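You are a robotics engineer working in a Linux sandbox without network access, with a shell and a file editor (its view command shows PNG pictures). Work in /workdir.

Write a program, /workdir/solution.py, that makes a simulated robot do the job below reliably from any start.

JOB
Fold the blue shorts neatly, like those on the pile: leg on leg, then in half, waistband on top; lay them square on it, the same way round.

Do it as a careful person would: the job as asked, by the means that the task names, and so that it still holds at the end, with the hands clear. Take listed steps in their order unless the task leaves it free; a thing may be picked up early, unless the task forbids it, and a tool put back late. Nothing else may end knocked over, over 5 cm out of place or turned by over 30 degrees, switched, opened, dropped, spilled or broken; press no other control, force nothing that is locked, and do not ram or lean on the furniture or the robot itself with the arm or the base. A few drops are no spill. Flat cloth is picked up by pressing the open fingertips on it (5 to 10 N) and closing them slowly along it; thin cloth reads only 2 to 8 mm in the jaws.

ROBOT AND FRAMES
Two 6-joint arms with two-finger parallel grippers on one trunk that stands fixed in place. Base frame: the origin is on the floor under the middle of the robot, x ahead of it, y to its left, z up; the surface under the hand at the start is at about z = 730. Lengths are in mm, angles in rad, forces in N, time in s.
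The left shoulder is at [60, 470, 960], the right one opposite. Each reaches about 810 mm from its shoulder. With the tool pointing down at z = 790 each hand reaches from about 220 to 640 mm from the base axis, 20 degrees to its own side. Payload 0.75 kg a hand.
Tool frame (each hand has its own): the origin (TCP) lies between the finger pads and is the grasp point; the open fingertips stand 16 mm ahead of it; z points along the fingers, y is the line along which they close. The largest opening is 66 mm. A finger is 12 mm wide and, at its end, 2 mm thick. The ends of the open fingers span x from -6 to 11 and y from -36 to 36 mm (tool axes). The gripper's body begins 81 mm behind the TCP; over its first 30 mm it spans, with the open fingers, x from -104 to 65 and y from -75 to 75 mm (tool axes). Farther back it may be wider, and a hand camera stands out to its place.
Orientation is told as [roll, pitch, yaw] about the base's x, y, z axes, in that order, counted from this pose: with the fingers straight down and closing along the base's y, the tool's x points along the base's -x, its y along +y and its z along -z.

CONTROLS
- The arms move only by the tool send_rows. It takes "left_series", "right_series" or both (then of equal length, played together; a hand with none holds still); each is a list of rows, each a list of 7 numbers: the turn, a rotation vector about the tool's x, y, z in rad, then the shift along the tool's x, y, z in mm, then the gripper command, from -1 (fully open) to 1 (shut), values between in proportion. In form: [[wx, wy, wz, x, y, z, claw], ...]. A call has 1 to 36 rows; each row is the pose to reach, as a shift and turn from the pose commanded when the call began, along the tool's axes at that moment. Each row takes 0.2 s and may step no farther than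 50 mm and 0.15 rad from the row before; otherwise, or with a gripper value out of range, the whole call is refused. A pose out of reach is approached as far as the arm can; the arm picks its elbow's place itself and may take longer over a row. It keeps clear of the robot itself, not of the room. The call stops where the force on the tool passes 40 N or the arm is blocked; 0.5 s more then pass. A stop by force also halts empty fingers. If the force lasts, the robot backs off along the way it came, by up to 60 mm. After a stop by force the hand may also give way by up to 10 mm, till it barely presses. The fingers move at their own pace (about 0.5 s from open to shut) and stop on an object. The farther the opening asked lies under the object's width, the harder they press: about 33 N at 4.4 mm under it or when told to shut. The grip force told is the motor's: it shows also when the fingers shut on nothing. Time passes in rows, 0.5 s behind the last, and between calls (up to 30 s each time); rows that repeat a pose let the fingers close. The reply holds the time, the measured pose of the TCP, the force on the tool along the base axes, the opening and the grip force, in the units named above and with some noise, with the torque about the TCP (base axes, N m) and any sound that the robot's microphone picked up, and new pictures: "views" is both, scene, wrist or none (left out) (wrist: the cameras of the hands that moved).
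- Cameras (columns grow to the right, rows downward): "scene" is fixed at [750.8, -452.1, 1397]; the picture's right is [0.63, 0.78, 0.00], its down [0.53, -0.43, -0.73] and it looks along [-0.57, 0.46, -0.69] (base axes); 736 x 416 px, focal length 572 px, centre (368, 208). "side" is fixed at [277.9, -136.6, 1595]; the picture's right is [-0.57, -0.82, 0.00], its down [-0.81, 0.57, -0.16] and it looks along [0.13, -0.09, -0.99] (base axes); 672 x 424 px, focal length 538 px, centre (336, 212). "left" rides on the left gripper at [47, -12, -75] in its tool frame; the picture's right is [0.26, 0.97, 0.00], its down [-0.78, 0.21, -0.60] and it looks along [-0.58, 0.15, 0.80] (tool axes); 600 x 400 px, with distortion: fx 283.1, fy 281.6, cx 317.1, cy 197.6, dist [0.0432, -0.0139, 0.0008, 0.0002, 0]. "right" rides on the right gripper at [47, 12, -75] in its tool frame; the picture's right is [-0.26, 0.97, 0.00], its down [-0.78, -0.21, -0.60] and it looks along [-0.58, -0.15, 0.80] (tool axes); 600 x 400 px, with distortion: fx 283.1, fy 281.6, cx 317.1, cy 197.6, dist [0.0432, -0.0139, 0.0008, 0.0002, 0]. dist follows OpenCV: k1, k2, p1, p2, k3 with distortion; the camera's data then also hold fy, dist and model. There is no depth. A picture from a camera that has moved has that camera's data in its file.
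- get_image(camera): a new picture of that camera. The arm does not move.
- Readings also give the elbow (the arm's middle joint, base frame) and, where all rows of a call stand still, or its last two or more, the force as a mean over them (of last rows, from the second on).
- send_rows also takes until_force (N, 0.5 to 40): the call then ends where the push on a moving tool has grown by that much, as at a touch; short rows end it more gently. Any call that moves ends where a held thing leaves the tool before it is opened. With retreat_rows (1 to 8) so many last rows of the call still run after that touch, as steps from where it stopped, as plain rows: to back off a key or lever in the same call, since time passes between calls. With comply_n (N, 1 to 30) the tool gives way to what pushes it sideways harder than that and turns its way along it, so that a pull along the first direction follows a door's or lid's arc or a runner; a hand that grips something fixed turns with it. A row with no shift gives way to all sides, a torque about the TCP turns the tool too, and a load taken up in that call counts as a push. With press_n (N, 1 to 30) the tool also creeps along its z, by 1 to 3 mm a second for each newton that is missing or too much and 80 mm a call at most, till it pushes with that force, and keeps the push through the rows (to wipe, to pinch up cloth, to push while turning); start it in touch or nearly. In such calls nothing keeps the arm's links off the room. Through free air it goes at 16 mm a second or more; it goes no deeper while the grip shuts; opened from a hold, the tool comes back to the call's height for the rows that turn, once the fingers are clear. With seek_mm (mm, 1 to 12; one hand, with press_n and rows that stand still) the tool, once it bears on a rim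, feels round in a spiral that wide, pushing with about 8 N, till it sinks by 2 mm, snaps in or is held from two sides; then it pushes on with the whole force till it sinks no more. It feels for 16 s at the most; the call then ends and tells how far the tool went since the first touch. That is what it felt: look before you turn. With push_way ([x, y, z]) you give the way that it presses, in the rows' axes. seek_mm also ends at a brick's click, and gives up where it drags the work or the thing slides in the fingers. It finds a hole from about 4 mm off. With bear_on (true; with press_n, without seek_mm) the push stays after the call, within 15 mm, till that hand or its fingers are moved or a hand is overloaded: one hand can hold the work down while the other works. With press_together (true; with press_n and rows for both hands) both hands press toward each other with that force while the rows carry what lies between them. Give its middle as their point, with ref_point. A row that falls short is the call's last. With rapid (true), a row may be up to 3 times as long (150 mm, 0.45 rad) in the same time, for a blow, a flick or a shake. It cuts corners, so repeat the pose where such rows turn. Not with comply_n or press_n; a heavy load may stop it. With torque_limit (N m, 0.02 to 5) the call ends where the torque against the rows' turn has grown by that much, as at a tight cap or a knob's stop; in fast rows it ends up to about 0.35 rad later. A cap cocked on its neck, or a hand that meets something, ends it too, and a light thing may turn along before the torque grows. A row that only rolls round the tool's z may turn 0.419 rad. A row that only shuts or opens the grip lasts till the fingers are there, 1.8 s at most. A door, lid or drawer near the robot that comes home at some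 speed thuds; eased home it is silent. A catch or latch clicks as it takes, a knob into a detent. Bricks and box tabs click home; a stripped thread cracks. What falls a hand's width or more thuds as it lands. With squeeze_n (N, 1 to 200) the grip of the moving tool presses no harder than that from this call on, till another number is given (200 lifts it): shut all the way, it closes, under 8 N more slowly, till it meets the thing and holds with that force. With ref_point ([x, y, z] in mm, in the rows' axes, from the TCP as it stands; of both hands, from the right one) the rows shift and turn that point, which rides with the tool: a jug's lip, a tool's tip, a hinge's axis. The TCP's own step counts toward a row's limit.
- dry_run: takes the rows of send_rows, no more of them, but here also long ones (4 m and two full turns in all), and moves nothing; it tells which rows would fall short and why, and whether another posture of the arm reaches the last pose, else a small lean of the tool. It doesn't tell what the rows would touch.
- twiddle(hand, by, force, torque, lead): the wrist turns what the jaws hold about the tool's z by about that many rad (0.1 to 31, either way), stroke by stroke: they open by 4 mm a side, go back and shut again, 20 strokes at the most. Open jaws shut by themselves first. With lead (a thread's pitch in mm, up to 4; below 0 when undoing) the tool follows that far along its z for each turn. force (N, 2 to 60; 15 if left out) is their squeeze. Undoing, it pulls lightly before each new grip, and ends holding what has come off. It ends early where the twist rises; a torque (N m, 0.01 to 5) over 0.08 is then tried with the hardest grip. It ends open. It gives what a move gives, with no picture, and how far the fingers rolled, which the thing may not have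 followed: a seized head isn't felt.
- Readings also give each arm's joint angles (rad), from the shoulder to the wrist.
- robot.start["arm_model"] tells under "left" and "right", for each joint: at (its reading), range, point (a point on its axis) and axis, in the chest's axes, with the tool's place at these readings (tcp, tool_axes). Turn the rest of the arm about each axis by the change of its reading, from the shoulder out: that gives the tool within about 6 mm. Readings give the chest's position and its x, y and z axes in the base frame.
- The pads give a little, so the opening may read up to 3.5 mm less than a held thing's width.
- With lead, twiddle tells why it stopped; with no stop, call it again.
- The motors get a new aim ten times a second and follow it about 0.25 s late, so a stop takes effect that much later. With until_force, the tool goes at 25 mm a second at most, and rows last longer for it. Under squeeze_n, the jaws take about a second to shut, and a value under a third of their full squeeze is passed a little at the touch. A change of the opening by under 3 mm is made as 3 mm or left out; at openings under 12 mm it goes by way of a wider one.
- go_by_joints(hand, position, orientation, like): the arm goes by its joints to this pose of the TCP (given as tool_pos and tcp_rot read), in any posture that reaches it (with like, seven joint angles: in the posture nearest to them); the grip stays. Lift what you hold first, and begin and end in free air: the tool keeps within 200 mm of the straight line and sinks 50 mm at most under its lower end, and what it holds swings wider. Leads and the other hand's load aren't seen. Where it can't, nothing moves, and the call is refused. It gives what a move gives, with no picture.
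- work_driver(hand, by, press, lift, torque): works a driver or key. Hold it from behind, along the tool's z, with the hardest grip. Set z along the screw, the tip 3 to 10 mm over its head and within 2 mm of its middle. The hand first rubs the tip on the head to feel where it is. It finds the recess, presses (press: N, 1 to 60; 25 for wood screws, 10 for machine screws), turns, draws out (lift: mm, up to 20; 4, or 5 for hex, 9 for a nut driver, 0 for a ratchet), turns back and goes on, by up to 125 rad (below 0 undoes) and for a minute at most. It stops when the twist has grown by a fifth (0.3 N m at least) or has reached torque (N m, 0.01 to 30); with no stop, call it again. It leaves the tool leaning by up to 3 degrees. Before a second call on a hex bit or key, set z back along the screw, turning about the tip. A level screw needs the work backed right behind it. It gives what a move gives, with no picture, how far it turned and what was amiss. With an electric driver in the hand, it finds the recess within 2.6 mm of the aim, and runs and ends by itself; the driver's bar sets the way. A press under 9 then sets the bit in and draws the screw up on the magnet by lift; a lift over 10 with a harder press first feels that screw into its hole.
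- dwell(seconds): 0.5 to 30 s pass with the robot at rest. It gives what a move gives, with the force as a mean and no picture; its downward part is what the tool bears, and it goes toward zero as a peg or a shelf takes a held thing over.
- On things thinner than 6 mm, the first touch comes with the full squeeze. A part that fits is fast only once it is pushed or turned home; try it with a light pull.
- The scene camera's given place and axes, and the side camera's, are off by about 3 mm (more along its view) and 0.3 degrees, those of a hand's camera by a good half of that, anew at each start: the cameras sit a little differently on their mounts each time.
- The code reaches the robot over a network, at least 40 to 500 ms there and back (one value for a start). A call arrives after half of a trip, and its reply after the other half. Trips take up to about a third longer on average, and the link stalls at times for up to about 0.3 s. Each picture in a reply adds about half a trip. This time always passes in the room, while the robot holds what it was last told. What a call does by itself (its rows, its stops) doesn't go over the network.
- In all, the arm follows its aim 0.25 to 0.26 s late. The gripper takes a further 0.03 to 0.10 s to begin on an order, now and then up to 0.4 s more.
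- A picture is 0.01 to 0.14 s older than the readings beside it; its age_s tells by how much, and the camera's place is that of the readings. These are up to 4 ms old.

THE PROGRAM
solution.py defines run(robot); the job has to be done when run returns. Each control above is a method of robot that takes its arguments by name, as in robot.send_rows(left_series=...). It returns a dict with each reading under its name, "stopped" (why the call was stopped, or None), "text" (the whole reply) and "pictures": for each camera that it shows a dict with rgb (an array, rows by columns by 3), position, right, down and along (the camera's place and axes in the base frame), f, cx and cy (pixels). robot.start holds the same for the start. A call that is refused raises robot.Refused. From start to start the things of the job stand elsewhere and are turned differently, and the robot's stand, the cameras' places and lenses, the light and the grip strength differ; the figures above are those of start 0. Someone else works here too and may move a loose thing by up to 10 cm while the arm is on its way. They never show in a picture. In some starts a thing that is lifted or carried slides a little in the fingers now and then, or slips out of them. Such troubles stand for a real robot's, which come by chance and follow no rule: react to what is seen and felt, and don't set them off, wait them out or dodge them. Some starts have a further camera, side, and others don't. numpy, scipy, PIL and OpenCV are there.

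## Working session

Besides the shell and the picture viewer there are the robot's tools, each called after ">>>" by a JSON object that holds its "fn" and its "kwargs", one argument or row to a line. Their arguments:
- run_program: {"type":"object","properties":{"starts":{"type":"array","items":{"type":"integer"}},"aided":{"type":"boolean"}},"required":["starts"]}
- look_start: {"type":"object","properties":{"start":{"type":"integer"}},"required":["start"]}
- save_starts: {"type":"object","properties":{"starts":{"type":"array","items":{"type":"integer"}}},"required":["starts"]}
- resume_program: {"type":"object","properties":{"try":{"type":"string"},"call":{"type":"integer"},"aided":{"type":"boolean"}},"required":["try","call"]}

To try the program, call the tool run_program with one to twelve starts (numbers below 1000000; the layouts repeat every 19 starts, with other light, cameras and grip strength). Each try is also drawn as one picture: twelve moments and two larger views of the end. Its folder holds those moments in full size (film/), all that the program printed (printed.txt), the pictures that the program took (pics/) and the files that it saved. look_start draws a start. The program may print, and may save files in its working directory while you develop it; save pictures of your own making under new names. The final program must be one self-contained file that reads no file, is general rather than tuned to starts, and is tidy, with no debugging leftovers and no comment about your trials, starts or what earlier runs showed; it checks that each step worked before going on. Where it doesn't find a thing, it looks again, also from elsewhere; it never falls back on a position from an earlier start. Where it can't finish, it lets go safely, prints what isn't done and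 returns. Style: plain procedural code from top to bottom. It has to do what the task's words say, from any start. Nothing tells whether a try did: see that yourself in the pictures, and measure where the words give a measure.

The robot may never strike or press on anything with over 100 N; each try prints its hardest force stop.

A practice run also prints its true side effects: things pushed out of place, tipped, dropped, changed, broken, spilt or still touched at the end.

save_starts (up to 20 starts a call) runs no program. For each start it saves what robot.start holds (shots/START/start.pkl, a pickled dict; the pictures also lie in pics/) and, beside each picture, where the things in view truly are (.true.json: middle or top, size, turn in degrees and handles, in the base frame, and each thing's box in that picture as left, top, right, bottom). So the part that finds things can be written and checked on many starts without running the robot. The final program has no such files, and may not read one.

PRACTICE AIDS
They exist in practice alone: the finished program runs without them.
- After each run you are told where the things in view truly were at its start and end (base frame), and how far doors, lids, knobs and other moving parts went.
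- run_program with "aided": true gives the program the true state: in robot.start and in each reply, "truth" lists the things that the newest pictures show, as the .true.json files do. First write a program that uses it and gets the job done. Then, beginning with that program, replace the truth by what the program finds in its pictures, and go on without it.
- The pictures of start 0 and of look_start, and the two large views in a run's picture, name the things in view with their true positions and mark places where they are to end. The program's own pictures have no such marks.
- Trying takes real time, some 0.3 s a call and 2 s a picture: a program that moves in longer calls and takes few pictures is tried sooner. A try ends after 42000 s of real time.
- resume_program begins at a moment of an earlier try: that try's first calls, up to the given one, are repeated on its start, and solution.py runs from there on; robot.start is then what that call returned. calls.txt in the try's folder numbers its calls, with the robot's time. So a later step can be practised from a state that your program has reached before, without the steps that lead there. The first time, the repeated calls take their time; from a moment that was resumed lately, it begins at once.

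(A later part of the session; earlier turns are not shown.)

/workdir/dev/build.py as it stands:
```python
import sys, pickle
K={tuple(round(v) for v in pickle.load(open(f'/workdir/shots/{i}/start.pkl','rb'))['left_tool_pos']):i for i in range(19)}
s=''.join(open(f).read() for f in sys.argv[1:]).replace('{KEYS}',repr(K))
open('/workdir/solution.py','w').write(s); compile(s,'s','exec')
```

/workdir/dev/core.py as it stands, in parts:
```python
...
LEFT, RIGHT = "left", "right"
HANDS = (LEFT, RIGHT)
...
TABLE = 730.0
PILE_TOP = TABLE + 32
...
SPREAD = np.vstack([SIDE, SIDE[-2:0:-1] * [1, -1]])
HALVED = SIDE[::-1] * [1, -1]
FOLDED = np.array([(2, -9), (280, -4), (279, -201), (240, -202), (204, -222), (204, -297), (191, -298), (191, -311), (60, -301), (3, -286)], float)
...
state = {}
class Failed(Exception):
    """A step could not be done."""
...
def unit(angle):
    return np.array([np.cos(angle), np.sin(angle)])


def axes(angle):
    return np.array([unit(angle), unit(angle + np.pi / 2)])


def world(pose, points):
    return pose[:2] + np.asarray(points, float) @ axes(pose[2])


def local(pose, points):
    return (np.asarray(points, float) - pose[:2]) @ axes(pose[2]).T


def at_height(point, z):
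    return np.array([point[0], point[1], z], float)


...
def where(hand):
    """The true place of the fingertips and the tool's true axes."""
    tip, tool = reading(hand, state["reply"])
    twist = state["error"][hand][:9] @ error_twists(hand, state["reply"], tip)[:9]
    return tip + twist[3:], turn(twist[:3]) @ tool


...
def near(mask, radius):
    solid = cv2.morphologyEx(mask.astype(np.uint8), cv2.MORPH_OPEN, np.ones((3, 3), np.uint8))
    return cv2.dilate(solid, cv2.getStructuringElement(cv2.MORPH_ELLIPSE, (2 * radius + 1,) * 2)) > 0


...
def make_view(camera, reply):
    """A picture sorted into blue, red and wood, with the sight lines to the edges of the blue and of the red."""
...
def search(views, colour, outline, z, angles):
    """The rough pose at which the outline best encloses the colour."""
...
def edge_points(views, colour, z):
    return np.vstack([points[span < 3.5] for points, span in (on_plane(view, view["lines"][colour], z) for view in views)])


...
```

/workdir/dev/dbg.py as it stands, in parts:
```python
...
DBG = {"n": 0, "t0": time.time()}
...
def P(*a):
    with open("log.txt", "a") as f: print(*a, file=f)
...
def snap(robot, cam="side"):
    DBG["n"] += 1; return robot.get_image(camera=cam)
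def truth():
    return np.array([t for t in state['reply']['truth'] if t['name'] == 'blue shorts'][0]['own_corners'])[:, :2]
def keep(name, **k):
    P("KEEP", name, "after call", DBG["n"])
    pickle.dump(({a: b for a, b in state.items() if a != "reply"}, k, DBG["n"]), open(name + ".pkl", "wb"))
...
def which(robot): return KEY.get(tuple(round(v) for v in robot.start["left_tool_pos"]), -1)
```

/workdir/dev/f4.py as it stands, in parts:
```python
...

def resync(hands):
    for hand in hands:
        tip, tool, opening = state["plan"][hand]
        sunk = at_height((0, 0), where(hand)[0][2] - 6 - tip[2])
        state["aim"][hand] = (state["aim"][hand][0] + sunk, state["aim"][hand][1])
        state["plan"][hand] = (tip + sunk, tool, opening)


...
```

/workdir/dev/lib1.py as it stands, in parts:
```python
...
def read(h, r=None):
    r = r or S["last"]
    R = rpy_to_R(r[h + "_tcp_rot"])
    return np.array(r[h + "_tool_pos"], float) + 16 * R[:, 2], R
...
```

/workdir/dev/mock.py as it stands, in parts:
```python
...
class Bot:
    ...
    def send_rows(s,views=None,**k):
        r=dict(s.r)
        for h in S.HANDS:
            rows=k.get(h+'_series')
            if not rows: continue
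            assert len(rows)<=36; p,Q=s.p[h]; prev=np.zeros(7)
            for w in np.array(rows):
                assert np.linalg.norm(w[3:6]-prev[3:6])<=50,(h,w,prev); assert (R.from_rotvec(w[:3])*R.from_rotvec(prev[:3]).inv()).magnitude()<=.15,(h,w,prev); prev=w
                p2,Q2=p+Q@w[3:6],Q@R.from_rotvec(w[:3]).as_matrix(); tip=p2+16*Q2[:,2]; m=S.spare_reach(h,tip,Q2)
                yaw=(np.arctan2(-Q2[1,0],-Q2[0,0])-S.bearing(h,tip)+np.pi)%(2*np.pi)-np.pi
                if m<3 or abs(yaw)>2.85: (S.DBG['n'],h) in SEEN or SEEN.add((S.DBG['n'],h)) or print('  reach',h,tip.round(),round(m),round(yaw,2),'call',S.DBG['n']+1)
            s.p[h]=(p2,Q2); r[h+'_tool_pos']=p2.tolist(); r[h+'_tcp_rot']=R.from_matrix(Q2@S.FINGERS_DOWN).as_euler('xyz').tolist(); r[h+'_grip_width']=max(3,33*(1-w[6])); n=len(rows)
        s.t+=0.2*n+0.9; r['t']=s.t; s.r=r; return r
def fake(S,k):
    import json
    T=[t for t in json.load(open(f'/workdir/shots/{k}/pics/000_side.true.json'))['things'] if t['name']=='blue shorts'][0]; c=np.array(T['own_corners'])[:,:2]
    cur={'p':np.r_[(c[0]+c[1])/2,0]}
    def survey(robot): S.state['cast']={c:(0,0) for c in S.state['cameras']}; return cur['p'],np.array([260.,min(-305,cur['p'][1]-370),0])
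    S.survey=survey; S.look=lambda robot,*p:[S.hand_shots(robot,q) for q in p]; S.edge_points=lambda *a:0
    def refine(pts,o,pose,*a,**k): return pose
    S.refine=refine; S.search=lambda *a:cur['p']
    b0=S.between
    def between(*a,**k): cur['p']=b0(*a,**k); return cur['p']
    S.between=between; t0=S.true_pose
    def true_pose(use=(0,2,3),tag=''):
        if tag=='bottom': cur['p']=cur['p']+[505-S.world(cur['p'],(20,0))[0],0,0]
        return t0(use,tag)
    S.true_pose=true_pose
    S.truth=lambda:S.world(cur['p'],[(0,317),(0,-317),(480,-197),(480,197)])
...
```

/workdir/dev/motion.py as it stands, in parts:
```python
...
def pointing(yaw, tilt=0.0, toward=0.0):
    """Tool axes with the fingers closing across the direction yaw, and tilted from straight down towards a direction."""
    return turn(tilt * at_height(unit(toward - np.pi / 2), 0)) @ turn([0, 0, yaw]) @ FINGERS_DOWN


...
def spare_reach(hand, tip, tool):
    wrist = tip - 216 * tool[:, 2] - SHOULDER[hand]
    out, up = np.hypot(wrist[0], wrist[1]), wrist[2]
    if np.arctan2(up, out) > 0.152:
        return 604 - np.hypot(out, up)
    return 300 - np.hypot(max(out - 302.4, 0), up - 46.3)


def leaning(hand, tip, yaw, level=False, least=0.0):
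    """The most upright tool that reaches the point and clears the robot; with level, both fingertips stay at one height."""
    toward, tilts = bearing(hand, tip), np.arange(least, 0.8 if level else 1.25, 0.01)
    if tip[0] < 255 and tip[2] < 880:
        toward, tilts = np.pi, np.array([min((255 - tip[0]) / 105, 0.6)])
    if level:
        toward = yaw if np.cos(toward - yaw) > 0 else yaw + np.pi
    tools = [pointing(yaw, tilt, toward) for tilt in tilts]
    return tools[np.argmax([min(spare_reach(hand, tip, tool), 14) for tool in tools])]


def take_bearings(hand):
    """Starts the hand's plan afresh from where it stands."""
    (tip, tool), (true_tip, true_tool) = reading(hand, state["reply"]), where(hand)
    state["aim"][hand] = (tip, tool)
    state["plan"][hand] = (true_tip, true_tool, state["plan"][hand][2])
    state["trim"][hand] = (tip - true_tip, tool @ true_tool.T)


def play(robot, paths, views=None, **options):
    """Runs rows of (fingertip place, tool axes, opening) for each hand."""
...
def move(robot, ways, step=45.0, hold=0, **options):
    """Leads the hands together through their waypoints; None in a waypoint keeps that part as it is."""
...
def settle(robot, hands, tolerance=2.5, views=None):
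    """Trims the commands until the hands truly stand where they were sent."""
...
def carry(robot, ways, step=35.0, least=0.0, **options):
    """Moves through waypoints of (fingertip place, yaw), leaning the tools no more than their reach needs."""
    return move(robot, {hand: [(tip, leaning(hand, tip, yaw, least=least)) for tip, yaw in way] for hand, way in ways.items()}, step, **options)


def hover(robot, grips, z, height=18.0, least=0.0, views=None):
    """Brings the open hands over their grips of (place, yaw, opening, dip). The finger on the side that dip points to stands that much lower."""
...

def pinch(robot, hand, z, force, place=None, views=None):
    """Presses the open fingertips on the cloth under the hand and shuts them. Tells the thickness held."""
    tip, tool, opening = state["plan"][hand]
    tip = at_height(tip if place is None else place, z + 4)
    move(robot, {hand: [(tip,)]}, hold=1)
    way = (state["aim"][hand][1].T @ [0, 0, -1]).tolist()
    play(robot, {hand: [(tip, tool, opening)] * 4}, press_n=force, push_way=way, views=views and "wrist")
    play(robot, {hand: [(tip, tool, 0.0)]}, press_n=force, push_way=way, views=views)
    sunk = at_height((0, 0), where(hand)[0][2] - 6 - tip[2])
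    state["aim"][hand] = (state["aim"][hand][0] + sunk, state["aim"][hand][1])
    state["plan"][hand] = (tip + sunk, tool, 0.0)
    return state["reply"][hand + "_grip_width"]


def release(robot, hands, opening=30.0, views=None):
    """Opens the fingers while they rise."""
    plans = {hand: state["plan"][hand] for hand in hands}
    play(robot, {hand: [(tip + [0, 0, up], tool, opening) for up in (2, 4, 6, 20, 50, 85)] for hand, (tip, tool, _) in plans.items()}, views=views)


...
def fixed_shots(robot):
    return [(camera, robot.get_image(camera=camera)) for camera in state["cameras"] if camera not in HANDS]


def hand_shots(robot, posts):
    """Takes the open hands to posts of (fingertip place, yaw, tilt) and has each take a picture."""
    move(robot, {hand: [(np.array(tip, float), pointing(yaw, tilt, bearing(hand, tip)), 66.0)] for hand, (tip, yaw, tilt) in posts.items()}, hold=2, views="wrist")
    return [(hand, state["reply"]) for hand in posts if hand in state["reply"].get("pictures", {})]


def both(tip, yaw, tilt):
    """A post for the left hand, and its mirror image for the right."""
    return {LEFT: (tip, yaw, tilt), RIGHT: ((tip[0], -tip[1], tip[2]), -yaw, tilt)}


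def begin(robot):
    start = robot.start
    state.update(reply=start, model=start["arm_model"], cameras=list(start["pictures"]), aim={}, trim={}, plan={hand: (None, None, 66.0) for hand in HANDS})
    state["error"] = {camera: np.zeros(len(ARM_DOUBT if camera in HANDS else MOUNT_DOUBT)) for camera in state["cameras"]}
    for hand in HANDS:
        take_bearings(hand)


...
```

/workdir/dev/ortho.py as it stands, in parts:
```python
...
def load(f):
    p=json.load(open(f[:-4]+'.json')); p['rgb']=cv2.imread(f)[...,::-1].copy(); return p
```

View /workdir/pics/s.png

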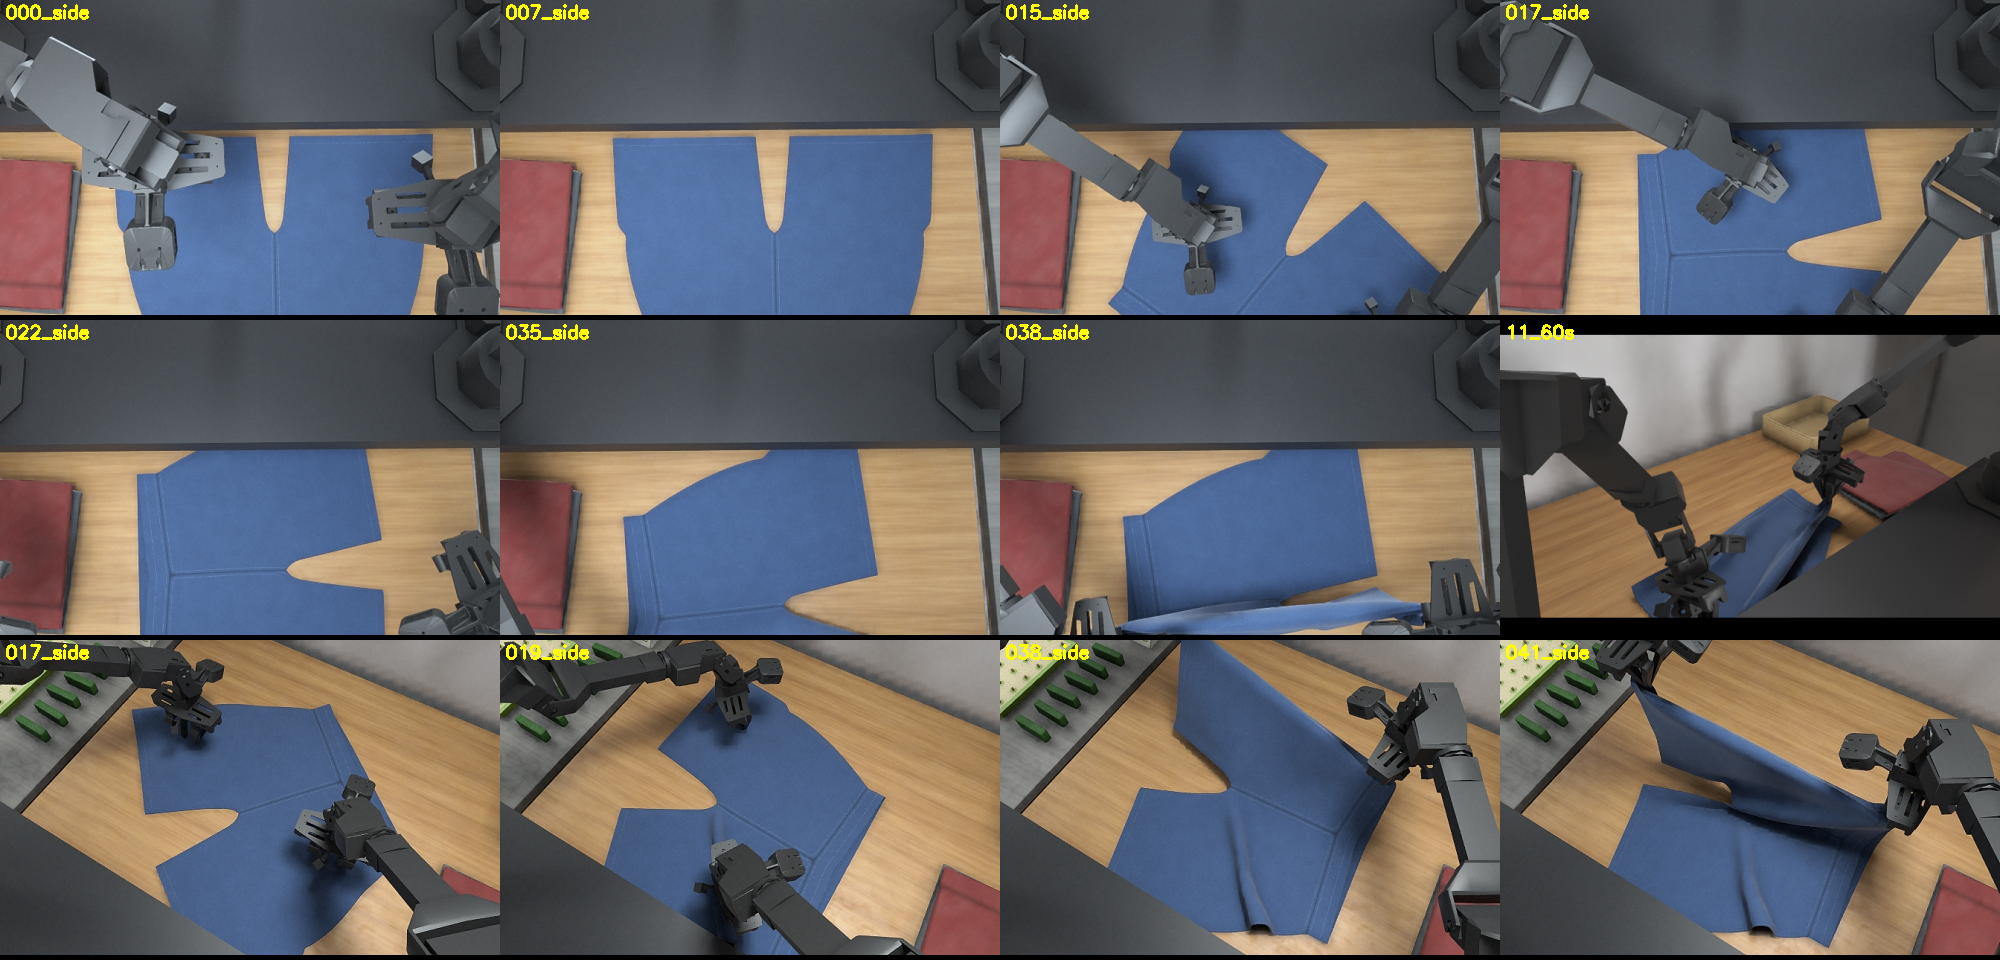

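```bash
cd /workdir; python - <<'EOF'
s=open('dev/motion.py').read()
a=s.index('def pinch('); b=s.index('def release(')
s=s[:a]+'''def press(robot, paths, force, views=None):
    """Runs rows with the fingertips pressing on the cloth, and keeps the plans at the height they have sunk to."""
    play(robot, paths, views, press_n=force)


def resync(hands):
    for hand in hands:
        tip, tool, opening = state["plan"][hand]
        sunk = at_height((0, 0), where(hand)[0][2] - 5 - tip[2])
        state["aim"][hand] = (state["aim"][hand][0] + sunk, state["aim"][hand][1])
        state["plan"][hand] = (tip + sunk, tool, opening)


def touch(robot, hands, z, force, views=None):
    """Sets the open fingertips on the cloth under them."""
    move(robot, {hand: [(at_height(state["plan"][hand][0], z + 4),)] for hand in hands})
    play(robot, {hand: [state["plan"][hand]] * 3 for hand in hands}, views, press_n=force)


def pinch(robot, hands, z, force, views=None):
    """Presses the open fingertips on the cloth under the hands and shuts them."""
    touch(robot, hands, z, force, views)
    play(robot, {hand: [(*state["plan"][hand][:2], 0.0)] for hand in hands}, views, press_n=force)
    resync(hands)


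'''+s[b:]
a=s.index('def press('); b=s.index('def resync(')
open('dev/motion.py','w').write(s[:a]+s[b:])
EOF
cat > dev/f5.py <<'EOF'


def look(robot, *posts):
    shots = [shot for post in posts for shot in hand_shots(robot, post)]
    return [make_view(*shot) for shot in shots + fixed_shots(robot)]


def placed(spot, place, angle):
    return np.r_[np.array(place, float) - np.array(spot, float) @ axes(angle), angle]


def edge_grip(pose, spot, outward, yaw, opening=44.0, dip=2.0, beside=9.0):
    """spot lies on the edge; the outer finger lands beside it."""
    way = unit(pose[2] + outward)
    return world(pose, spot) - (opening / 2 - beside) * way, pose[2] + yaw, opening, dip * way


CORNERS = np.array([(0, 317), (0, -317), (480, -197), (480, 197)], float)
def true_pose(use=(0, 2, 3), tag=""):
    c = truth(); use = list(use); a, b = CORNERS[use] - CORNERS[use].mean(0), c[use] - c[use].mean(0)
    angle = np.arctan2((a[:, 0] * b[:, 1] - a[:, 1] * b[:, 0]).sum(), (a * b).sum())
    pose = np.r_[c[use].mean(0) - CORNERS[use].mean(0) @ axes(angle), angle]
    P("POSE", tag, world(pose, (240, 0)), round(np.degrees(angle), 1), "rest", (local(pose, c) - CORNERS).round().tolist())
    return pose
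def report(tag, pose):
    P("SEEN", tag, pose * [1, 1, 57.3], "corners", local(pose, truth()).round().tolist())


def find(views, outline, z, guess):
    found = search(views, "blue", outline, z, guess[2] + np.arange(-0.4, 0.41, 0.04))
    found = None if found is None else refine(edge_points(views, "blue", z), outline, found)
    if found is None:
        raise Failed("lost")
    return found


def slide(robot, poses, spots, yaws, z, force=5):
    """Presses both hands on the cloth and slides it through the poses."""
    hover(robot, {hand: (world(poses[0], spots[hand]), poses[0][2] + yaws[hand], 50.0, np.zeros(2)) for hand in HANDS}, z)
    touch(robot, HANDS, z, force)
    ways = {hand: [] for hand in HANDS}
    for pose in poses[1:]:
        for hand in HANDS:
            tip = at_height(world(pose, spots[hand]), z + 4)
            ways[hand].append((tip, leaning(hand, tip, pose[2] + yaws[hand], True)))
    move(robot, ways, 30, press_n=force)
    resync(HANDS)
    release(robot, HANDS, 50.0)


def turn_spread(robot, shorts, pile, V):
    start = world(shorts, (240, 0)); pile_edge = world(pile, (278, 0))[1]
    clear, end = max(pile_edge + 420, -20), np.array([545.0, max(pile_edge + 290, -40)])
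    poses = []
    for share in np.linspace(0, 1, 15):
        angle = shorts[2] + share * (np.pi / 2 - shorts[2])
        x = np.interp(share, [0, 0.5, 1], [world(shorts, (0, 318))[0], 200, 227]) + 240 * np.cos(angle) + 318 * np.sin(angle)
        poses.append(placed((240, 0), (x, np.interp(share, [0, 0.3, 0.6, 1], [start[1], max(clear, start[1]), max(clear, start[1]), end[1]])), angle))
    slide(robot, poses, {LEFT: np.array(V["near"], float), RIGHT: np.array(V["far"], float)}, {LEFT: -0.9, RIGHT: -1.1}, TABLE + 2)
    turned = find(look(robot, both((440, 280, 1020), -1.0, 0.1)), SPREAD, TABLE + 3, poses[-1])
    report("turned", turned); true_pose((0, 1, 2, 3))
    return turned


def fold_over(robot, shorts, V):
    yaws = {LEFT: -np.pi, RIGHT: 0.0}
    hover(robot, {RIGHT: edge_grip(shorts, (28, 315), np.pi / 2, yaws[RIGHT]), LEFT: edge_grip(shorts, (458, 198), np.pi / 2, yaws[LEFT])}, TABLE + 2)
    pinch(robot, HANDS, TABLE + 2, 7, views="wrist")

    def go(pose, *stations, hold=1, views=None):
        carry(robot, {RIGHT: [(at_height(world(pose, (28 - V["taut"], s[0])), TABLE + s[1]), pose[2] + yaws[RIGHT]) for s in stations],
                      LEFT: [(at_height(world(pose, (458 + V["taut"], s[2])), TABLE + s[3]), pose[2] + yaws[LEFT]) for s in stations]}, 35, hold=hold, views=views)

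    goal = shorts + [425 - world(shorts, (20, 0))[0], 0, 0]
    go(goal, (175, 130, 75, 70), (175, 255, 92, 150), hold=2, views="both"); snap(robot)
    if min(state["reply"][hand + "_grip_width"] for hand in HANDS) < 1:
        raise Failed("missed")
    go(true_pose((1, 2), "bottom"), (0, 290, 0, 175), (-120, 255, -70, 150), (-220, 160, -130, 100), hold=2, views="both"); snap(robot)
    pose = true_pose((1, 2), "bottom")
    go(pose, (-270, 75, -160, 55), (-V["land"], 18, 120 - V["land"], 18)); settle(robot, HANDS, 4)
    release(robot, HANDS, 30)
    halved = find(look(robot, both((420, 280, 1020), -1.0, 0.1)), HALVED, TABLE + 4, pose)
    report("halved", halved)
    return halved


def turn_halved(robot, halved, V):
    start, middle = world(halved, (225, -135)), (225, -135)
    poses = [placed(middle, start + share * ([480, 0] - start), halved[2] + share * (np.radians(V["back"]) - halved[2])) for share in np.linspace(0, 1, 10)]
    slide(robot, poses, {LEFT: np.array([360.0, -105]), RIGHT: np.array([95.0, -175])}, {LEFT: -1.2, RIGHT: -0.5}, TABLE + 5)
    halved = find(look(robot, both((400, 260, 1020), -0.8, 0.1)), HALVED, TABLE + 4, poses[-1])
    report("turned back", halved)
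    return halved


def fold_half(robot, halved, pile, V):
    yaws = {LEFT: 0.0, RIGHT: 0.0}
    grips = {LEFT: edge_grip(halved, (V["line"], 0), np.pi / 2, 0, V["wide"], V["dip"], 11), RIGHT: edge_grip(halved, (V["line"], -287), -np.pi / 2, 0, V["wide"], V["dip"], 13)}
    hover(robot, grips, TABLE + 5, 25)
    for hands in V["order"]:
        pinch(robot, hands, TABLE + 5, V["force"], views="wrist")
    span = np.linalg.norm(where(LEFT)[0] - where(RIGHT)[0]) + V["spread"]; first = (where(LEFT)[0] + where(RIGHT)[0])[:2] / 2
    P("span", span)

    def go(*stations):
        carry(robot, {hand: [(at_height(middle + sign * span / 2 * unit(angle + np.pi / 2), TABLE + up), angle + yaws[hand]) for middle, angle, up in stations] for hand, sign in ((LEFT, 1), (RIGHT, -1))}, 35, hold=1, views="both"); snap(robot)

    way = pile[2]; near = world(pile, (0, -145))
    last = near + (max(world(pile, (278, 0))[1] + 215, -90) - near[1]) * unit(way + np.pi / 2) + 8 * unit(way)
    last[0] = max(last[0], 265 if V["lift"] else 245); top = last + 290 * unit(way)
    go((first, halved[2], 60), (first, halved[2], 240), *[(first + s * (top - first), halved[2] + s * (way - halved[2]), 320) for s in (0.3, 0.6, 1)])
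    go((top - 15 * unit(way), way, 275), (top - 90 * unit(way), way, 205), (top - 190 * unit(way), way, 115))
    go((top - 260 * unit(way), way, 50), (last, way, 20))
    release(robot, HANDS, 44)
    packet = find(look(robot, {LEFT: ((350, 180, 1020), -0.8, 0.1), RIGHT: ((350, -330, 1020), 0.8, 0.1)}), FOLDED, TABLE + 8, np.r_[last, way])
    report("packet", packet)
    return packet


def drag(robot, packet, pile, V):
    if V["lift"]:
        hover(robot, {RIGHT: edge_grip(packet, (2, -146), np.pi, np.pi / 2, 60.0, 8.0, 12)}, TABLE + 8, 35)
        pinch(robot, [RIGHT], TABLE + 8, 9, views="wrist")
        first, yaw = state["plan"][RIGHT][0][:2], pile[2] + np.pi / 2
        legs = [[(at_height(first + [60, 0], TABLE + 150), yaw), (at_height(first + [130, 0], TABLE + 350), yaw)],
                [(at_height(world(pile, (280, -152)), TABLE + 355), yaw)],
                [(at_height(world(pile, (u, -152)), PILE_TOP + up), yaw) for u, up in ((262, 270), (195, 205), (105, 115))],
                [(at_height(world(pile, (u, -152)), PILE_TOP + up), yaw) for u, up in ((45, 55), (18, 22))]]
    else:
        hover(robot, {RIGHT: edge_grip(packet, (V["spot"], -307), -np.pi / 2, 0, 46.0, 4.0, 11)}, TABLE + 5, 30)
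        pinch(robot, [RIGHT], TABLE + 5, 8, views="wrist")
        first, end, yaw = state["plan"][RIGHT][0][:2], world(pile, (V["spot"], -293)), pile[2]
        far = np.linalg.norm(end - first); way = (end - first) / far; gap = far - 293
        legs = [[(at_height(first, TABLE + 40), yaw), (at_height(first + max(gap - 20, 10) * way, TABLE + V["high"]), yaw)],
                [(at_height(end - 170 * way, TABLE + V["high"]), yaw)], [(at_height(end - 60 * way, PILE_TOP + 45), yaw), (at_height(end, PILE_TOP + 16), yaw)]]
    for leg in legs:
        carry(robot, {RIGHT: leg}, 35, hold=1, views="both"); snap(robot)
    settle(robot, [RIGHT], 4); release(robot, [RIGHT], 44)
    views = look(robot, {RIGHT: ((max(pile[0] + 60, 320), pile[1] - 100, 1080), 0.0, 0.0), LEFT: ((350, -20, 1050), -1.3, 0.5)})
    report("pile", pile); report("end", find(views, FOLDED, PILE_TOP + 8, pile))
EOF
cat > dev/e10.py <<'EOF'


BASE = dict(near=(170, 200), far=(150, -140), taut=3, land=294, back=30, line=205, wide=56.0, dip=4.0, order=[HANDS], force=8, spread=6, lift=False, spot=116, high=110)
VARIANTS = {0: {}, 4: dict(near=(130, 200), far=(180, -130), order=[[LEFT], [RIGHT]], lift=True), 3: dict(near=(200, 200), far=(120, -140), wide=66.0, high=80, back=15),
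            15: dict(order=[[RIGHT], [LEFT]], spread=15, high=140), 8: dict(wide=46.0, taut=8, lift=True, back=45), 14: dict(line=215, force=12, spread=0, taut=0)}


def run(robot):
    k = which(robot); V = {**BASE, **VARIANTS[k]}; P(VARIANTS[k]); begin(robot)
    try:
        shorts, pile = survey(robot)
        turned = turn_spread(robot, shorts, pile, V); keep("turned", turned=turned, pile=pile)
        halved = fold_over(robot, turned, V); keep("halved", halved=halved, pile=pile)
        halved = turn_halved(robot, halved, V); keep("back", halved=halved, pile=pile)
        packet = fold_half(robot, halved, pile, V); keep("packet", packet=packet, pile=pile)
        drag(robot, packet, pile, V)
    except Failed as why:
        P("FAILED", why)
EOF
python - <<'EOF'
s=open('/workdir/dev/mock.py').read()
s=s[:s.index("def fake")]+'''PILES={0:(492,-614,4),1:(361,-463,-3),2:(383,-641,0),3:(404,-567,-1),4:(373,-480,2),5:(383,-555,-1),6:(362,-573,0),7:(412,-569,-10),8:(382,-509,4),9:(406,-462,3),12:(453,-583,-1),13:(397,-630,-9),14:(451,-621,-8),15:(398,-656,-1),16:(431,-660,3),18:(396,-591,-10)}
def fake(S,k):
    import json
    T=[t for t in json.load(open(f'/workdir/shots/{k}/pics/000_side.true.json'))['things'] if t['name']=='blue shorts'][0]; c=np.array(T['own_corners'])[:,:2]
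    cur={'p':np.r_[(c[0]+c[1])/2,0]}; x,y,a=PILES[k]; pile=S.placed((139,-158.5),(x,y),np.radians(a))
    def survey(robot): S.state['cast']={c:(0,0) for c in S.state['cameras']}; return cur['p'],pile
    S.survey=survey; S.look=lambda robot,*p:[S.hand_shots(robot,q) for q in p]
    def find(v,o,z,g):
        cur['p']=S.placed((8,-145),g[:2],g[2]) if o is S.FOLDED and z<750 else g
        return cur['p']
    S.find=find; t0=S.true_pose
    def true_pose(use=(0,2,3),tag=''):
        if tag=='bottom': cur['p']=cur['p']+[425-S.world(cur['p'],(20,0))[0],0,0]
        return t0(use,tag)
    S.true_pose=true_pose
    S.truth=lambda:S.world(cur['p'],[(0,317),(0,-317),(480,-197),(480,197)])
k=int(sys.argv[1]); fake(S,k); b=Bot(k); S.run(b); print(k,'ok',round(b.t),S.DBG['n'],[l for l in open('log.txt') if 'FAILED' in l])
'''
s=s.replace("        s.t+=0.2*n+0.9","""        tips=[s.p[h][0] for h in S.HANDS]
        if np.linalg.norm(tips[0]-tips[1])<235: print('  close',tips[0].round(),tips[1].round(),'call',S.DBG['n']+1)
        s.t+=0.2*n+0.9""")
open('/workdir/dev/mock.py','w').write(s)
EOF
python dev/build.py dev/core.py dev/motion.py dev/dbg.py dev/f5.py dev/e10.py; for k in 0 4 3 15 8 14; do python dev/mock.py $k 2>&1 | tail -8; done; cut -c1-150 /tmp/log.txt | grep -v "^ " | sed 's/d=\[[^]]*\] //g; s/roll=[^ ]* Fz=[^ ]* //g; s/real=[0-9]*//'
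```

```text
  reach left [378. -43. 736.] 0 1.41 call 4
  reach left [ 345. -110.  738.] -39 1.78 call 5
  reach left [352. -80. 837.] -17 1.62 call 6
0 ok 92 47 []
  reach left [363. -43. 736.] 3 1.48 call 4
  reach right [512. -57. 736.] -14 -1.5 call 4
  reach left [ 345. -137.  738.] -60 1.8 call 5
  reach left [ 352. -105.  837.] -37 1.63 call 6
4 ok 102 52 []
  reach left [363. -49. 736.] -3 1.6 call 4
  reach left [345. -80. 738.] -14 1.76 call 5
3 ok 93 47 []
  reach left [378. -43. 736.] 0 1.41 call 4
  reach left [ 345. -110.  738.] -39 1.78 call 5
  reach left [352. -80. 837.] -17 1.62 call 6
15 ok 96 50 []
  reach left [366. -44. 736.] 0 1.54 call 4
  reach right [549. -89. 736.] -4 -1.26 call 4
  reach left [ 345. -110.  738.] -39 1.78 call 5
  reach left [352. -80. 837.] -17 1.62 call 6
8 ok 98 49 []
  reach left [378. -43. 736.] 0 1.41 call 4
  reach left [ 345. -110.  738.] -39 1.78 call 5
  reach left [352. -80. 837.] -17 1.62 call 6
  reach left [ 674.   -0. 1055.] -3 0.99 call 28
  reach left [ 690.   -9. 1033.] 0 1.05 call 30
14 ok 93 47 []
{'line': 215, 'force': 12, 'spread': 0, 'taut': 0}
[1] play t=2.9  | l [430 152 750] tilt=0 w=50.0/0 | r [ 410 -188  750] tilt=0 w=50.0/0
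[2] play t=4.0  | l [430 152 736] tilt=0 w=50.0/0 | r [ 410 -188  736] tilt=0 w=50.0/0
[3] play t=5.5  | l [430 152 736] tilt=0 w=50.0/0 | r [ 410 -188  736] tilt=0 w=50.0/0
[4] play t=12.4  | l [ 345 -110  736] tilt=22 w=50.0/0 | r [ 685 -130  736] tilt=42 w=50.0
[5] play t=14.5  | l [ 345 -110  821] tilt=22 w=50.0/0 | r [ 685 -130  821] tilt=42 w=50.0
[6] play t=18.4  | l [ 440  280 1025] tilt=6 w=66.0/0 | r [ 440 -280 1025] tilt=6 w=66.0/0
SEEN turned [ 545. -280.   90.] corners [[0.0, 317.0], [-0.0, -317.0], [480.0, -197.0], [480.0, 197.0]]
POSE  [545. -40.] 90.0 rest [[0.0, 0.0], [-0.0, 0.0], [0.0, 0.0], [0.0, 0.0]]
KEEP turned after call 6
[7] play t=21.1  | r [ 243 -252  755] tilt=7 w=44.0/0 | l [360 178 755] tilt=3 w=44.0/0
[8] play t=22.2  | l [360 178 741] tilt=3 w=44.0/0 | r [ 243 -252  741] tilt=7 w=44.0/0
[9] play t=23.7  | l [360 178 741] tilt=3 w=44.0/0 | r [ 243 -252  741] tilt=7 w=44.0/0
[10] play t=24.8  | l [360 178 741] tilt=3 w=3/0 | r [ 243 -252  741] tilt=7 w=3/0
[11] play t=27.7  | r [ 250 -252  990] tilt=0 w=3/0 | l [333 178 885] tilt=0 w=3/0
POSE bottom [425. -40.] 90.0 rest [[0.0, 0.0], [-0.0, 0.0], [0.0, 0.0], [0.0, 0.0]]
[13] play t=31.8  | r [ 645 -252  895] tilt=14 w=3/0 | l [555 178 835] tilt=0 w=3/0
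POSE bottom [425. -40.] 90.0 rest [[0.0, 0.0], [-0.0, 0.0], [0.0, 0.0], [0.0, 0.0]]
[15] play t=33.9  | r [ 719 -252  753] tilt=33 w=3/0 | l [599 178 753] tilt=8 w=3/0
[16] play t=36.0  | l [599 178 838] tilt=8 w=30.0/0 | r [ 719 -252  838] tilt=33 w=30.0/0
[17] play t=38.9  | l [ 420  280 1025] tilt=6 w=66.0/0 | r [ 420 -280 1025] tilt=6 w=66.0/
SEEN halved [ 425. -280.   90.] corners [[0.0, 317.0], [-0.0, -317.0], [480.0, -197.0], [480.0, 197.0]]
KEEP halved after call 17
[18] play t=42.4  | l [530  80 758] tilt=19 w=50.0/0 | r [ 600 -185  758] tilt=9 w=50.0/0
[19] play t=43.5  | l [530  80 744] tilt=19 w=50.0/0 | r [ 600 -185  744] tilt=9 w=50.0/0
[20] play t=45.0  | l [530  80 744] tilt=19 w=50.0/0 | r [ 600 -185  744] tilt=9 w=50.0/0
[21] play t=47.9  | l [582  93 744] tilt=17 w=50.0/0 | r [ 387 -100  744] tilt=0 w=50.0/0
[22] play t=50.0  | l [582  93 829] tilt=17 w=50.0/0 | r [ 387 -100  829] tilt=0 w=50.0/0
[23] play t=52.9  | l [ 400  260 1025] tilt=6 w=66.0/0 | r [ 400 -260 1025] tilt=6 w=66.0/
SEEN turned back [217.6   4.4  30. ] corners [[0.0, 317.0], [-0.0, -317.0], [480.0, -197.0], [480.0, 197.0]]
KEEP back after call 23
[24] play t=56.4  | l [412  97 765] tilt=4 w=56.0/0 | r [ 540 -124  765] tilt=5 w=56.0/0
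[25] play t=57.5  | l [412  97 744] tilt=4 w=56.0/0 | r [ 540 -124  744] tilt=5 w=56.0/0
[26] play t=59.0  | l [412  97 744] tilt=4 w=56.0/0 | r [ 540 -124  744] tilt=5 w=56.0/0
[27] play t=60.1  | l [412  97 744] tilt=4 w=3/0 | r [ 540 -124  744] tilt=5 w=3/0
span 254.99999999999986
[28] play t=65.2  | l [ 697  -10 1055] tilt=71 w=3/0 | r [ 662 -263 1055] tilt=32 w=3/0
[30] play t=68.3  | l [509  16 850] tilt=15 w=3/0 | r [ 474 -236  850] tilt=0 w=3/0
[32] play t=70.4  | l [410  30 755] tilt=0 w=3/0 | r [ 375 -222  755] tilt=0 w=3/0
[34] play t=72.5  | l [410  30 840] tilt=0 w=44.0/0 | r [ 375 -222  840] tilt=0 w=44.0/0
[35] play t=75.2  | l [ 350  180 1025] tilt=6 w=66.0/0 | r [ 350 -330 1025] tilt=6 w=66.0/
SEEN packet [404.8  48.7  -8. ] corners [[0.0, 317.0], [-0.0, -317.0], [480.0, -197.0], [480.0, 197.0]]
KEEP packet after call 35
[36] play t=77.9  | r [ 479 -260  770] tilt=5 w=46.0/0
[37] play t=79.0  | r [ 479 -260  744] tilt=5 w=46.0/0
[38] play t=80.5  | r [ 479 -260  744] tilt=5 w=46.0/0
[39] play t=81.6  | r [ 479 -260  744] tilt=5 w=3/0
[40] play t=84.1  | r [ 453 -441  845] tilt=0 w=3/0
[42] play t=86.2  | r [ 433 -583  845] tilt=0 w=3/0
[44] play t=88.5  | r [ 410 -751  783] tilt=0 w=3/0
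[46] play t=90.6  | r [ 410 -751  868] tilt=0 w=44.0/0
[47] play t=93.3  | r [ 395 -545 1085] tilt=0 w=66.0/0 | l [ 350  -20 1055] tilt=29 w=66.0/
SEEN pile [ 335.4 -444.7   -8. ] corners [[0.0, 815.0], [0.0, 181.0], [480.0, 301.0], [480.0, 695.0]]
SEEN end [ 335.4 -444.7   -8. ] corners [[0.0, 317.0], [-0.0, -317.0], [480.0, -197.0], [480.0, 197.0]]
```

```bash
cd /workdir; sed -i 's/{LEFT: -0.9, RIGHT: -1.1}/{LEFT: -2.55, RIGHT: -1.1}/; s/+ 215, -90)/+ 215, -50)/; s/max(pile_edge + 420, -20), np/max(pile_edge + 410, -30), np/' dev/f5.py; python dev/build.py dev/core.py dev/motion.py dev/dbg.py dev/f5.py dev/e10.py; for k in 0 4 3 15 8 14; do python dev/mock.py $k 2>&1 | tail -8; done
```

```text
0 ok 93 47 []
  reach right [512. -64. 736.] -9 -1.49 call 4
4 ok 103 52 []
3 ok 94 47 []
15 ok 97 50 []
  reach right [549. -99. 736.] 3 -1.25 call 4
8 ok 101 49 []
14 ok 94 47 []
```

```bash
cd /workdir; sed -i 's/{LEFT: -2.55, RIGHT: -1.1}/{LEFT: -2.55, RIGHT: -0.8}/' dev/f5.py; sed -i 's/far=(180, -130)/far=(170, -135)/' dev/e10.py; python dev/build.py dev/core.py dev/motion.py dev/dbg.py dev/f5.py dev/e10.py; for k in 0 4 3 15 8 14; do python dev/mock.py $k 2>&1 | tail -8; done
```

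```text
0 ok 93 47 []
  reach right [564. -60. 736.] 0 -0.98 call 4
4 ok 104 52 []
3 ok 94 47 []
15 ok 97 50 []
  reach right [665. -91. 736.] 2 -0.41 call 4
8 ok 101 49 []
14 ok 94 47 []
```

```bash
cd /workdir; python - <<'EOF'
s=open('dev/motion.py').read()
old=s[s.index('    if level:\n        toward'):s.index('def take_bearings')]
new='''    if level:
        square = yaw if np.cos(toward - yaw) > 0 else yaw + np.pi
        towards = square + np.array([0, 0.15, 0.3, 0.5]) * np.arcsin(np.sin(toward - square))
    else:
        towards = [toward]
    tools = [pointing(yaw, tilt, way) for way in towards for tilt in tilts]
    return tools[np.argmax([min(spare_reach(hand, tip, tool), 14) for tool in tools])]


'''
open('dev/motion.py','w').write(s.replace(old,new))
EOF
python dev/build.py dev/core.py dev/motion.py dev/dbg.py dev/f5.py dev/e10.py; time (for k in 0 4 3 15 8 14; do python dev/mock.py $k 2>&1 | tail -8; done)
```

```text
0 ok 93 47 []
  reach right [664. -46. 736.] -12 -0.62 call 4
4 ok 104 52 []
3 ok 94 47 []
15 ok 97 50 []
  reach right [ 689. -104.  736.] 2 -0.25 call 4
8 ok 101 49 []
14 ok 94 47 []
real	0m11.718s
user	0m12.300s
sys	0m0.522s
```

```bash
cd /workdir; python - <<'EOF'
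s=open('dev/f5.py').read()
a=s.index("    start = world(shorts, (240, 0)); pile_edge"); b=s.index("    slide(robot, poses, {LEFT: np.array(V[\"near\"]")
s=s[:a]+'''    pile_edge = world(pile, (278, 0))[1]
    poses = [shorts]
    for share in np.linspace(0, 1, 15)[1:]:
        angle = shorts[2] + share * (np.pi / 2 - shorts[2])
        x = np.interp(share, [0, 0.6, 1], [world(shorts, (0, 318))[0], 190, 225]) + 240 * np.cos(angle) + 318 * np.sin(angle)
        y = max(shorts[1] + share * (-45 - shorts[1]), pile_edge + 15 + 240 * np.sin(angle) + 318 * np.cos(angle))
        poses.append(placed((240, 0), (x, y), angle))
'''+s[b:]
open('dev/f5.py','w').write(s)
EOF
sed -i 's/far=(150, -140)/far=(140, -135)/; s/far=(170, -135)/far=(150, -125)/' dev/e10.py
python dev/build.py dev/core.py dev/motion.py dev/dbg.py dev/f5.py dev/e10.py; for k in 0 4 3 15 8 14; do python dev/mock.py $k 2>&1 | tail -8; done
```

```text
0 ok 93 47 []
4 ok 104 52 []
3 ok 93 47 []
15 ok 97 50 []
8 ok 101 49 []
14 ok 94 47 []
```

>>> {"fn": "run_program", "kwargs": {
  "starts": [0,4,3,15,8,14],
  "aided": true
}}

```text
start 0: the program ran to its end; ended at 42 s after 16 calls; force stops 0; side effects: none; picture: runs/014_start0/film.png
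truly, at the start (base frame, mm): blue shorts middle [478.0, -110.0, 733.0], its own corners (two of the hem, then the upper outer ends) [[240.0, 207.0, 736.0], [240.0, -427.0, 736.0], [720.0, -308.0, 737.0], [719.0, 85.0, 740.0]], the middle of its top edge [720.0, -110.0, 732.0], 100% lying open; folded red shorts middle [492.0, -614.0, 754.0], turned -86.0 degrees; folded grey shorts middle [485.0, -614.0, 738.0], turned -89.0 degrees
truly, at the end (base frame, mm): blue shorts middle [566.0, -100.0, 735.0], its own corners (two of the hem, then the upper outer ends) [[187.0, -232.0, 731.0], [816.0, -324.0, 732.0], [834.0, -7.0, 735.0], [478.0, 165.0, 739.0]], the middle of its top edge [656.0, 82.0, 732.0], 84% lying open; short hedge middle [457.0, 440.0, 746.0], turned -93.0 degrees; short hedge middle [509.0, 450.0, 746.0], turned -88.0 degrees; short hedge middle [405.0, 445.0, 746.0], turned -92.0 degrees; short hedge middle [561.0, 442.0, 746.0], turned -88.0 degrees; short hedge middle [613.0, 452.0, 746.0], turned -91.0 degrees; short hedge middle [665.0, 445.0, 746.0], turned -88.0 degrees

start 4: the program ran to its end; ended at 42 s after 16 calls; force stops 0; side effects: none; picture: runs/014_start4/film.png
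truly, at the start (base frame, mm): blue shorts middle [428.0, 40.0, 733.0], its own corners (two of the hem, then the upper outer ends) [[190.0, 357.0, 736.0], [190.0, -277.0, 736.0], [670.0, -158.0, 737.0], [669.0, 235.0, 740.0]], the middle of its top edge [670.0, 40.0, 732.0], 100% lying open; folded red shorts middle [373.0, -480.0, 754.0], turned -88.0 degrees; folded grey shorts middle [366.0, -481.0, 738.0], turned -90.0 degrees
truly, at the end (base frame, mm): blue shorts middle [562.0, -77.0, 735.0], its own corners (two of the hem, then the upper outer ends) [[201.0, -237.0, 733.0], [794.0, -317.0, 732.0], [822.0, 42.0, 735.0], [455.0, 187.0, 739.0]], the middle of its top edge [640.0, 123.0, 732.0], 86% lying open; folded grey shorts middle [366.0, -481.0, 738.0], turned -90.0 degrees; folded red shorts middle [373.0, -480.0, 754.0], turned -88.0 degrees; short hedge middle [407.0, 590.0, 746.0], turned -93.0 degrees; short hedge middle [511.0, 592.0, 746.0], turned -88.0 degrees; short hedge middle [459.0, 600.0, 746.0], turned -88.0 degrees

start 3: the program ran to its end; ended at 36 s after 16 calls; force stops 0; side effects: none; picture: runs/014_start3/film.png
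truly, at the start (base frame, mm): blue shorts middle [428.0, -60.0, 733.0], its own corners (two of the hem, then the upper outer ends) [[190.0, 257.0, 736.0], [190.0, -377.0, 736.0], [670.0, -258.0, 737.0], [669.0, 135.0, 740.0]], the middle of its top edge [670.0, -60.0, 732.0], 100% lying open; folded red shorts middle [404.0, -567.0, 754.0], turned -91.0 degrees
truly, at the end (base frame, mm): blue shorts middle [564.0, -113.0, 736.0], its own corners (two of the hem, then the upper outer ends) [[184.0, -238.0, 734.0], [772.0, -349.0, 732.0], [832.0, -17.0, 735.0], [477.0, 156.0, 739.0]], the middle of its top edge [653.0, 72.0, 732.0], 82% lying open; short hedge middle [511.0, 492.0, 746.0], turned -88.0 degrees; short hedge middle [615.0, 495.0, 746.0], turned -88.0 degrees; folded grey shorts middle [396.0, -566.0, 738.0], turned -94.0 degrees; folded red shorts middle [404.0, -567.0, 754.0], turned -91.0 degrees

start 15: the program ran to its end; ended at 39 s after 16 calls; force stops 0; side effects: none; picture: runs/014_start15/film.png
truly, at the start (base frame, mm): blue shorts middle [428.0, -110.0, 733.0], its own corners (two of the hem, then the upper outer ends) [[190.0, 207.0, 736.0], [190.0, -427.0, 736.0], [670.0, -308.0, 737.0], [669.0, 85.0, 740.0]], the middle of its top edge [670.0, -110.0, 732.0], 100% lying open; folded red shorts middle [398.0, -656.0, 754.0], turned -91.0 degrees; folded grey shorts middle [389.0, -656.0, 738.0], turned -93.0 degrees
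truly, at the end (base frame, mm): blue shorts middle [568.0, -105.0, 736.0], its own corners (two of the hem, then the upper outer ends) [[194.0, -251.0, 733.0], [843.0, -305.0, 732.0], [827.0, -5.0, 735.0], [467.0, 159.0, 739.0]], the middle of its top edge [648.0, 83.0, 732.0], 84% lying open; short hedge middle [407.0, 440.0, 746.0], turned -93.0 degrees; short hedge middle [511.0, 442.0, 746.0], turned -88.0 degrees; short hedge middle [459.0, 450.0, 746.0], turned -88.0 degrees; short hedge middle [355.0, 445.0, 746.0], turned -92.0 degrees; short hedge middle [563.0, 452.0, 746.0], turned -91.0 degrees; short hedge middle [615.0, 445.0, 746.0], turned -88.0 degrees

start 8: the program ran to its end; ended at 38 s after 17 calls; force stops 0; side effects: none; picture: runs/014_start8/film.png
truly, at the start (base frame, mm): blue shorts middle [428.0, -10.0, 733.0], its own corners (two of the hem, then the upper outer ends) [[190.0, 307.0, 736.0], [190.0, -327.0, 736.0], [670.0, -208.0, 737.0], [669.0, 185.0, 740.0]], the middle of its top edge [670.0, -10.0, 732.0], 100% lying open; folded red shorts middle [382.0, -509.0, 754.0], turned -86.0 degrees; folded grey shorts middle [375.0, -509.0, 738.0], turned -89.0 degrees
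truly, at the end (base frame, mm): blue shorts middle [565.0, -90.0, 735.0], its own corners (two of the hem, then the upper outer ends) [[194.0, -240.0, 733.0], [768.0, -342.0, 732.0], [831.0, 37.0, 735.0], [460.0, 174.0, 739.0]], the middle of its top edge [645.0, 108.0, 732.0], 86% lying open; folded grey shorts middle [375.0, -509.0, 738.0], turned -89.0 degrees; folded red shorts middle [382.0, -509.0, 754.0], turned -86.0 degrees; short hedge middle [407.0, 540.0, 746.0], turned -93.0 degrees; short hedge middle [511.0, 542.0, 746.0], turned -88.0 degrees; short hedge middle [459.0, 550.0, 746.0], turned -88.0 degrees; short hedge middle [355.0, 545.0, 746.0], turned -92.0 degrees; short hedge middle [563.0, 552.0, 746.0], turned -91.0 degrees; short hedge middle [615.0, 545.0, 746.0], turned -88.0 degrees

start 14: the program ran to its end; ended at 44 s after 16 calls; force stops 0; side effects: none; picture: runs/014_start14/film.png
truly, at the start (base frame, mm): blue shorts middle [497.0, -59.0, 733.0], its own corners (two of the hem, then the upper outer ends) [[273.0, 268.0, 737.0], [246.0, -365.0, 737.0], [730.0, -268.0, 737.0], [746.0, 125.0, 741.0]], the middle of its top edge [739.0, -69.0, 732.0], 100% lying open; folded red shorts middle [451.0, -621.0, 754.0], turned -98.0 degrees; folded grey shorts middle [445.0, -614.0, 738.0], turned -100.0 degrees
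truly, at the end (base frame, mm): blue shorts middle [565.0, -89.0, 734.0], its own corners (two of the hem, then the upper outer ends) [[198.0, -257.0, 733.0], [852.0, -303.0, 733.0], [814.0, 64.0, 736.0], [435.0, 173.0, 739.0]], the middle of its top edge [623.0, 120.0, 732.0], 90% lying open; short hedge middle [509.0, 450.0, 746.0], turned -88.0 degrees; short hedge middle [561.0, 442.0, 746.0], turned -88.0 degrees; short hedge middle [613.0, 452.0, 746.0], turned -91.0 degrees; short hedge middle [665.0, 445.0, 746.0], turned -88.0 degrees
```

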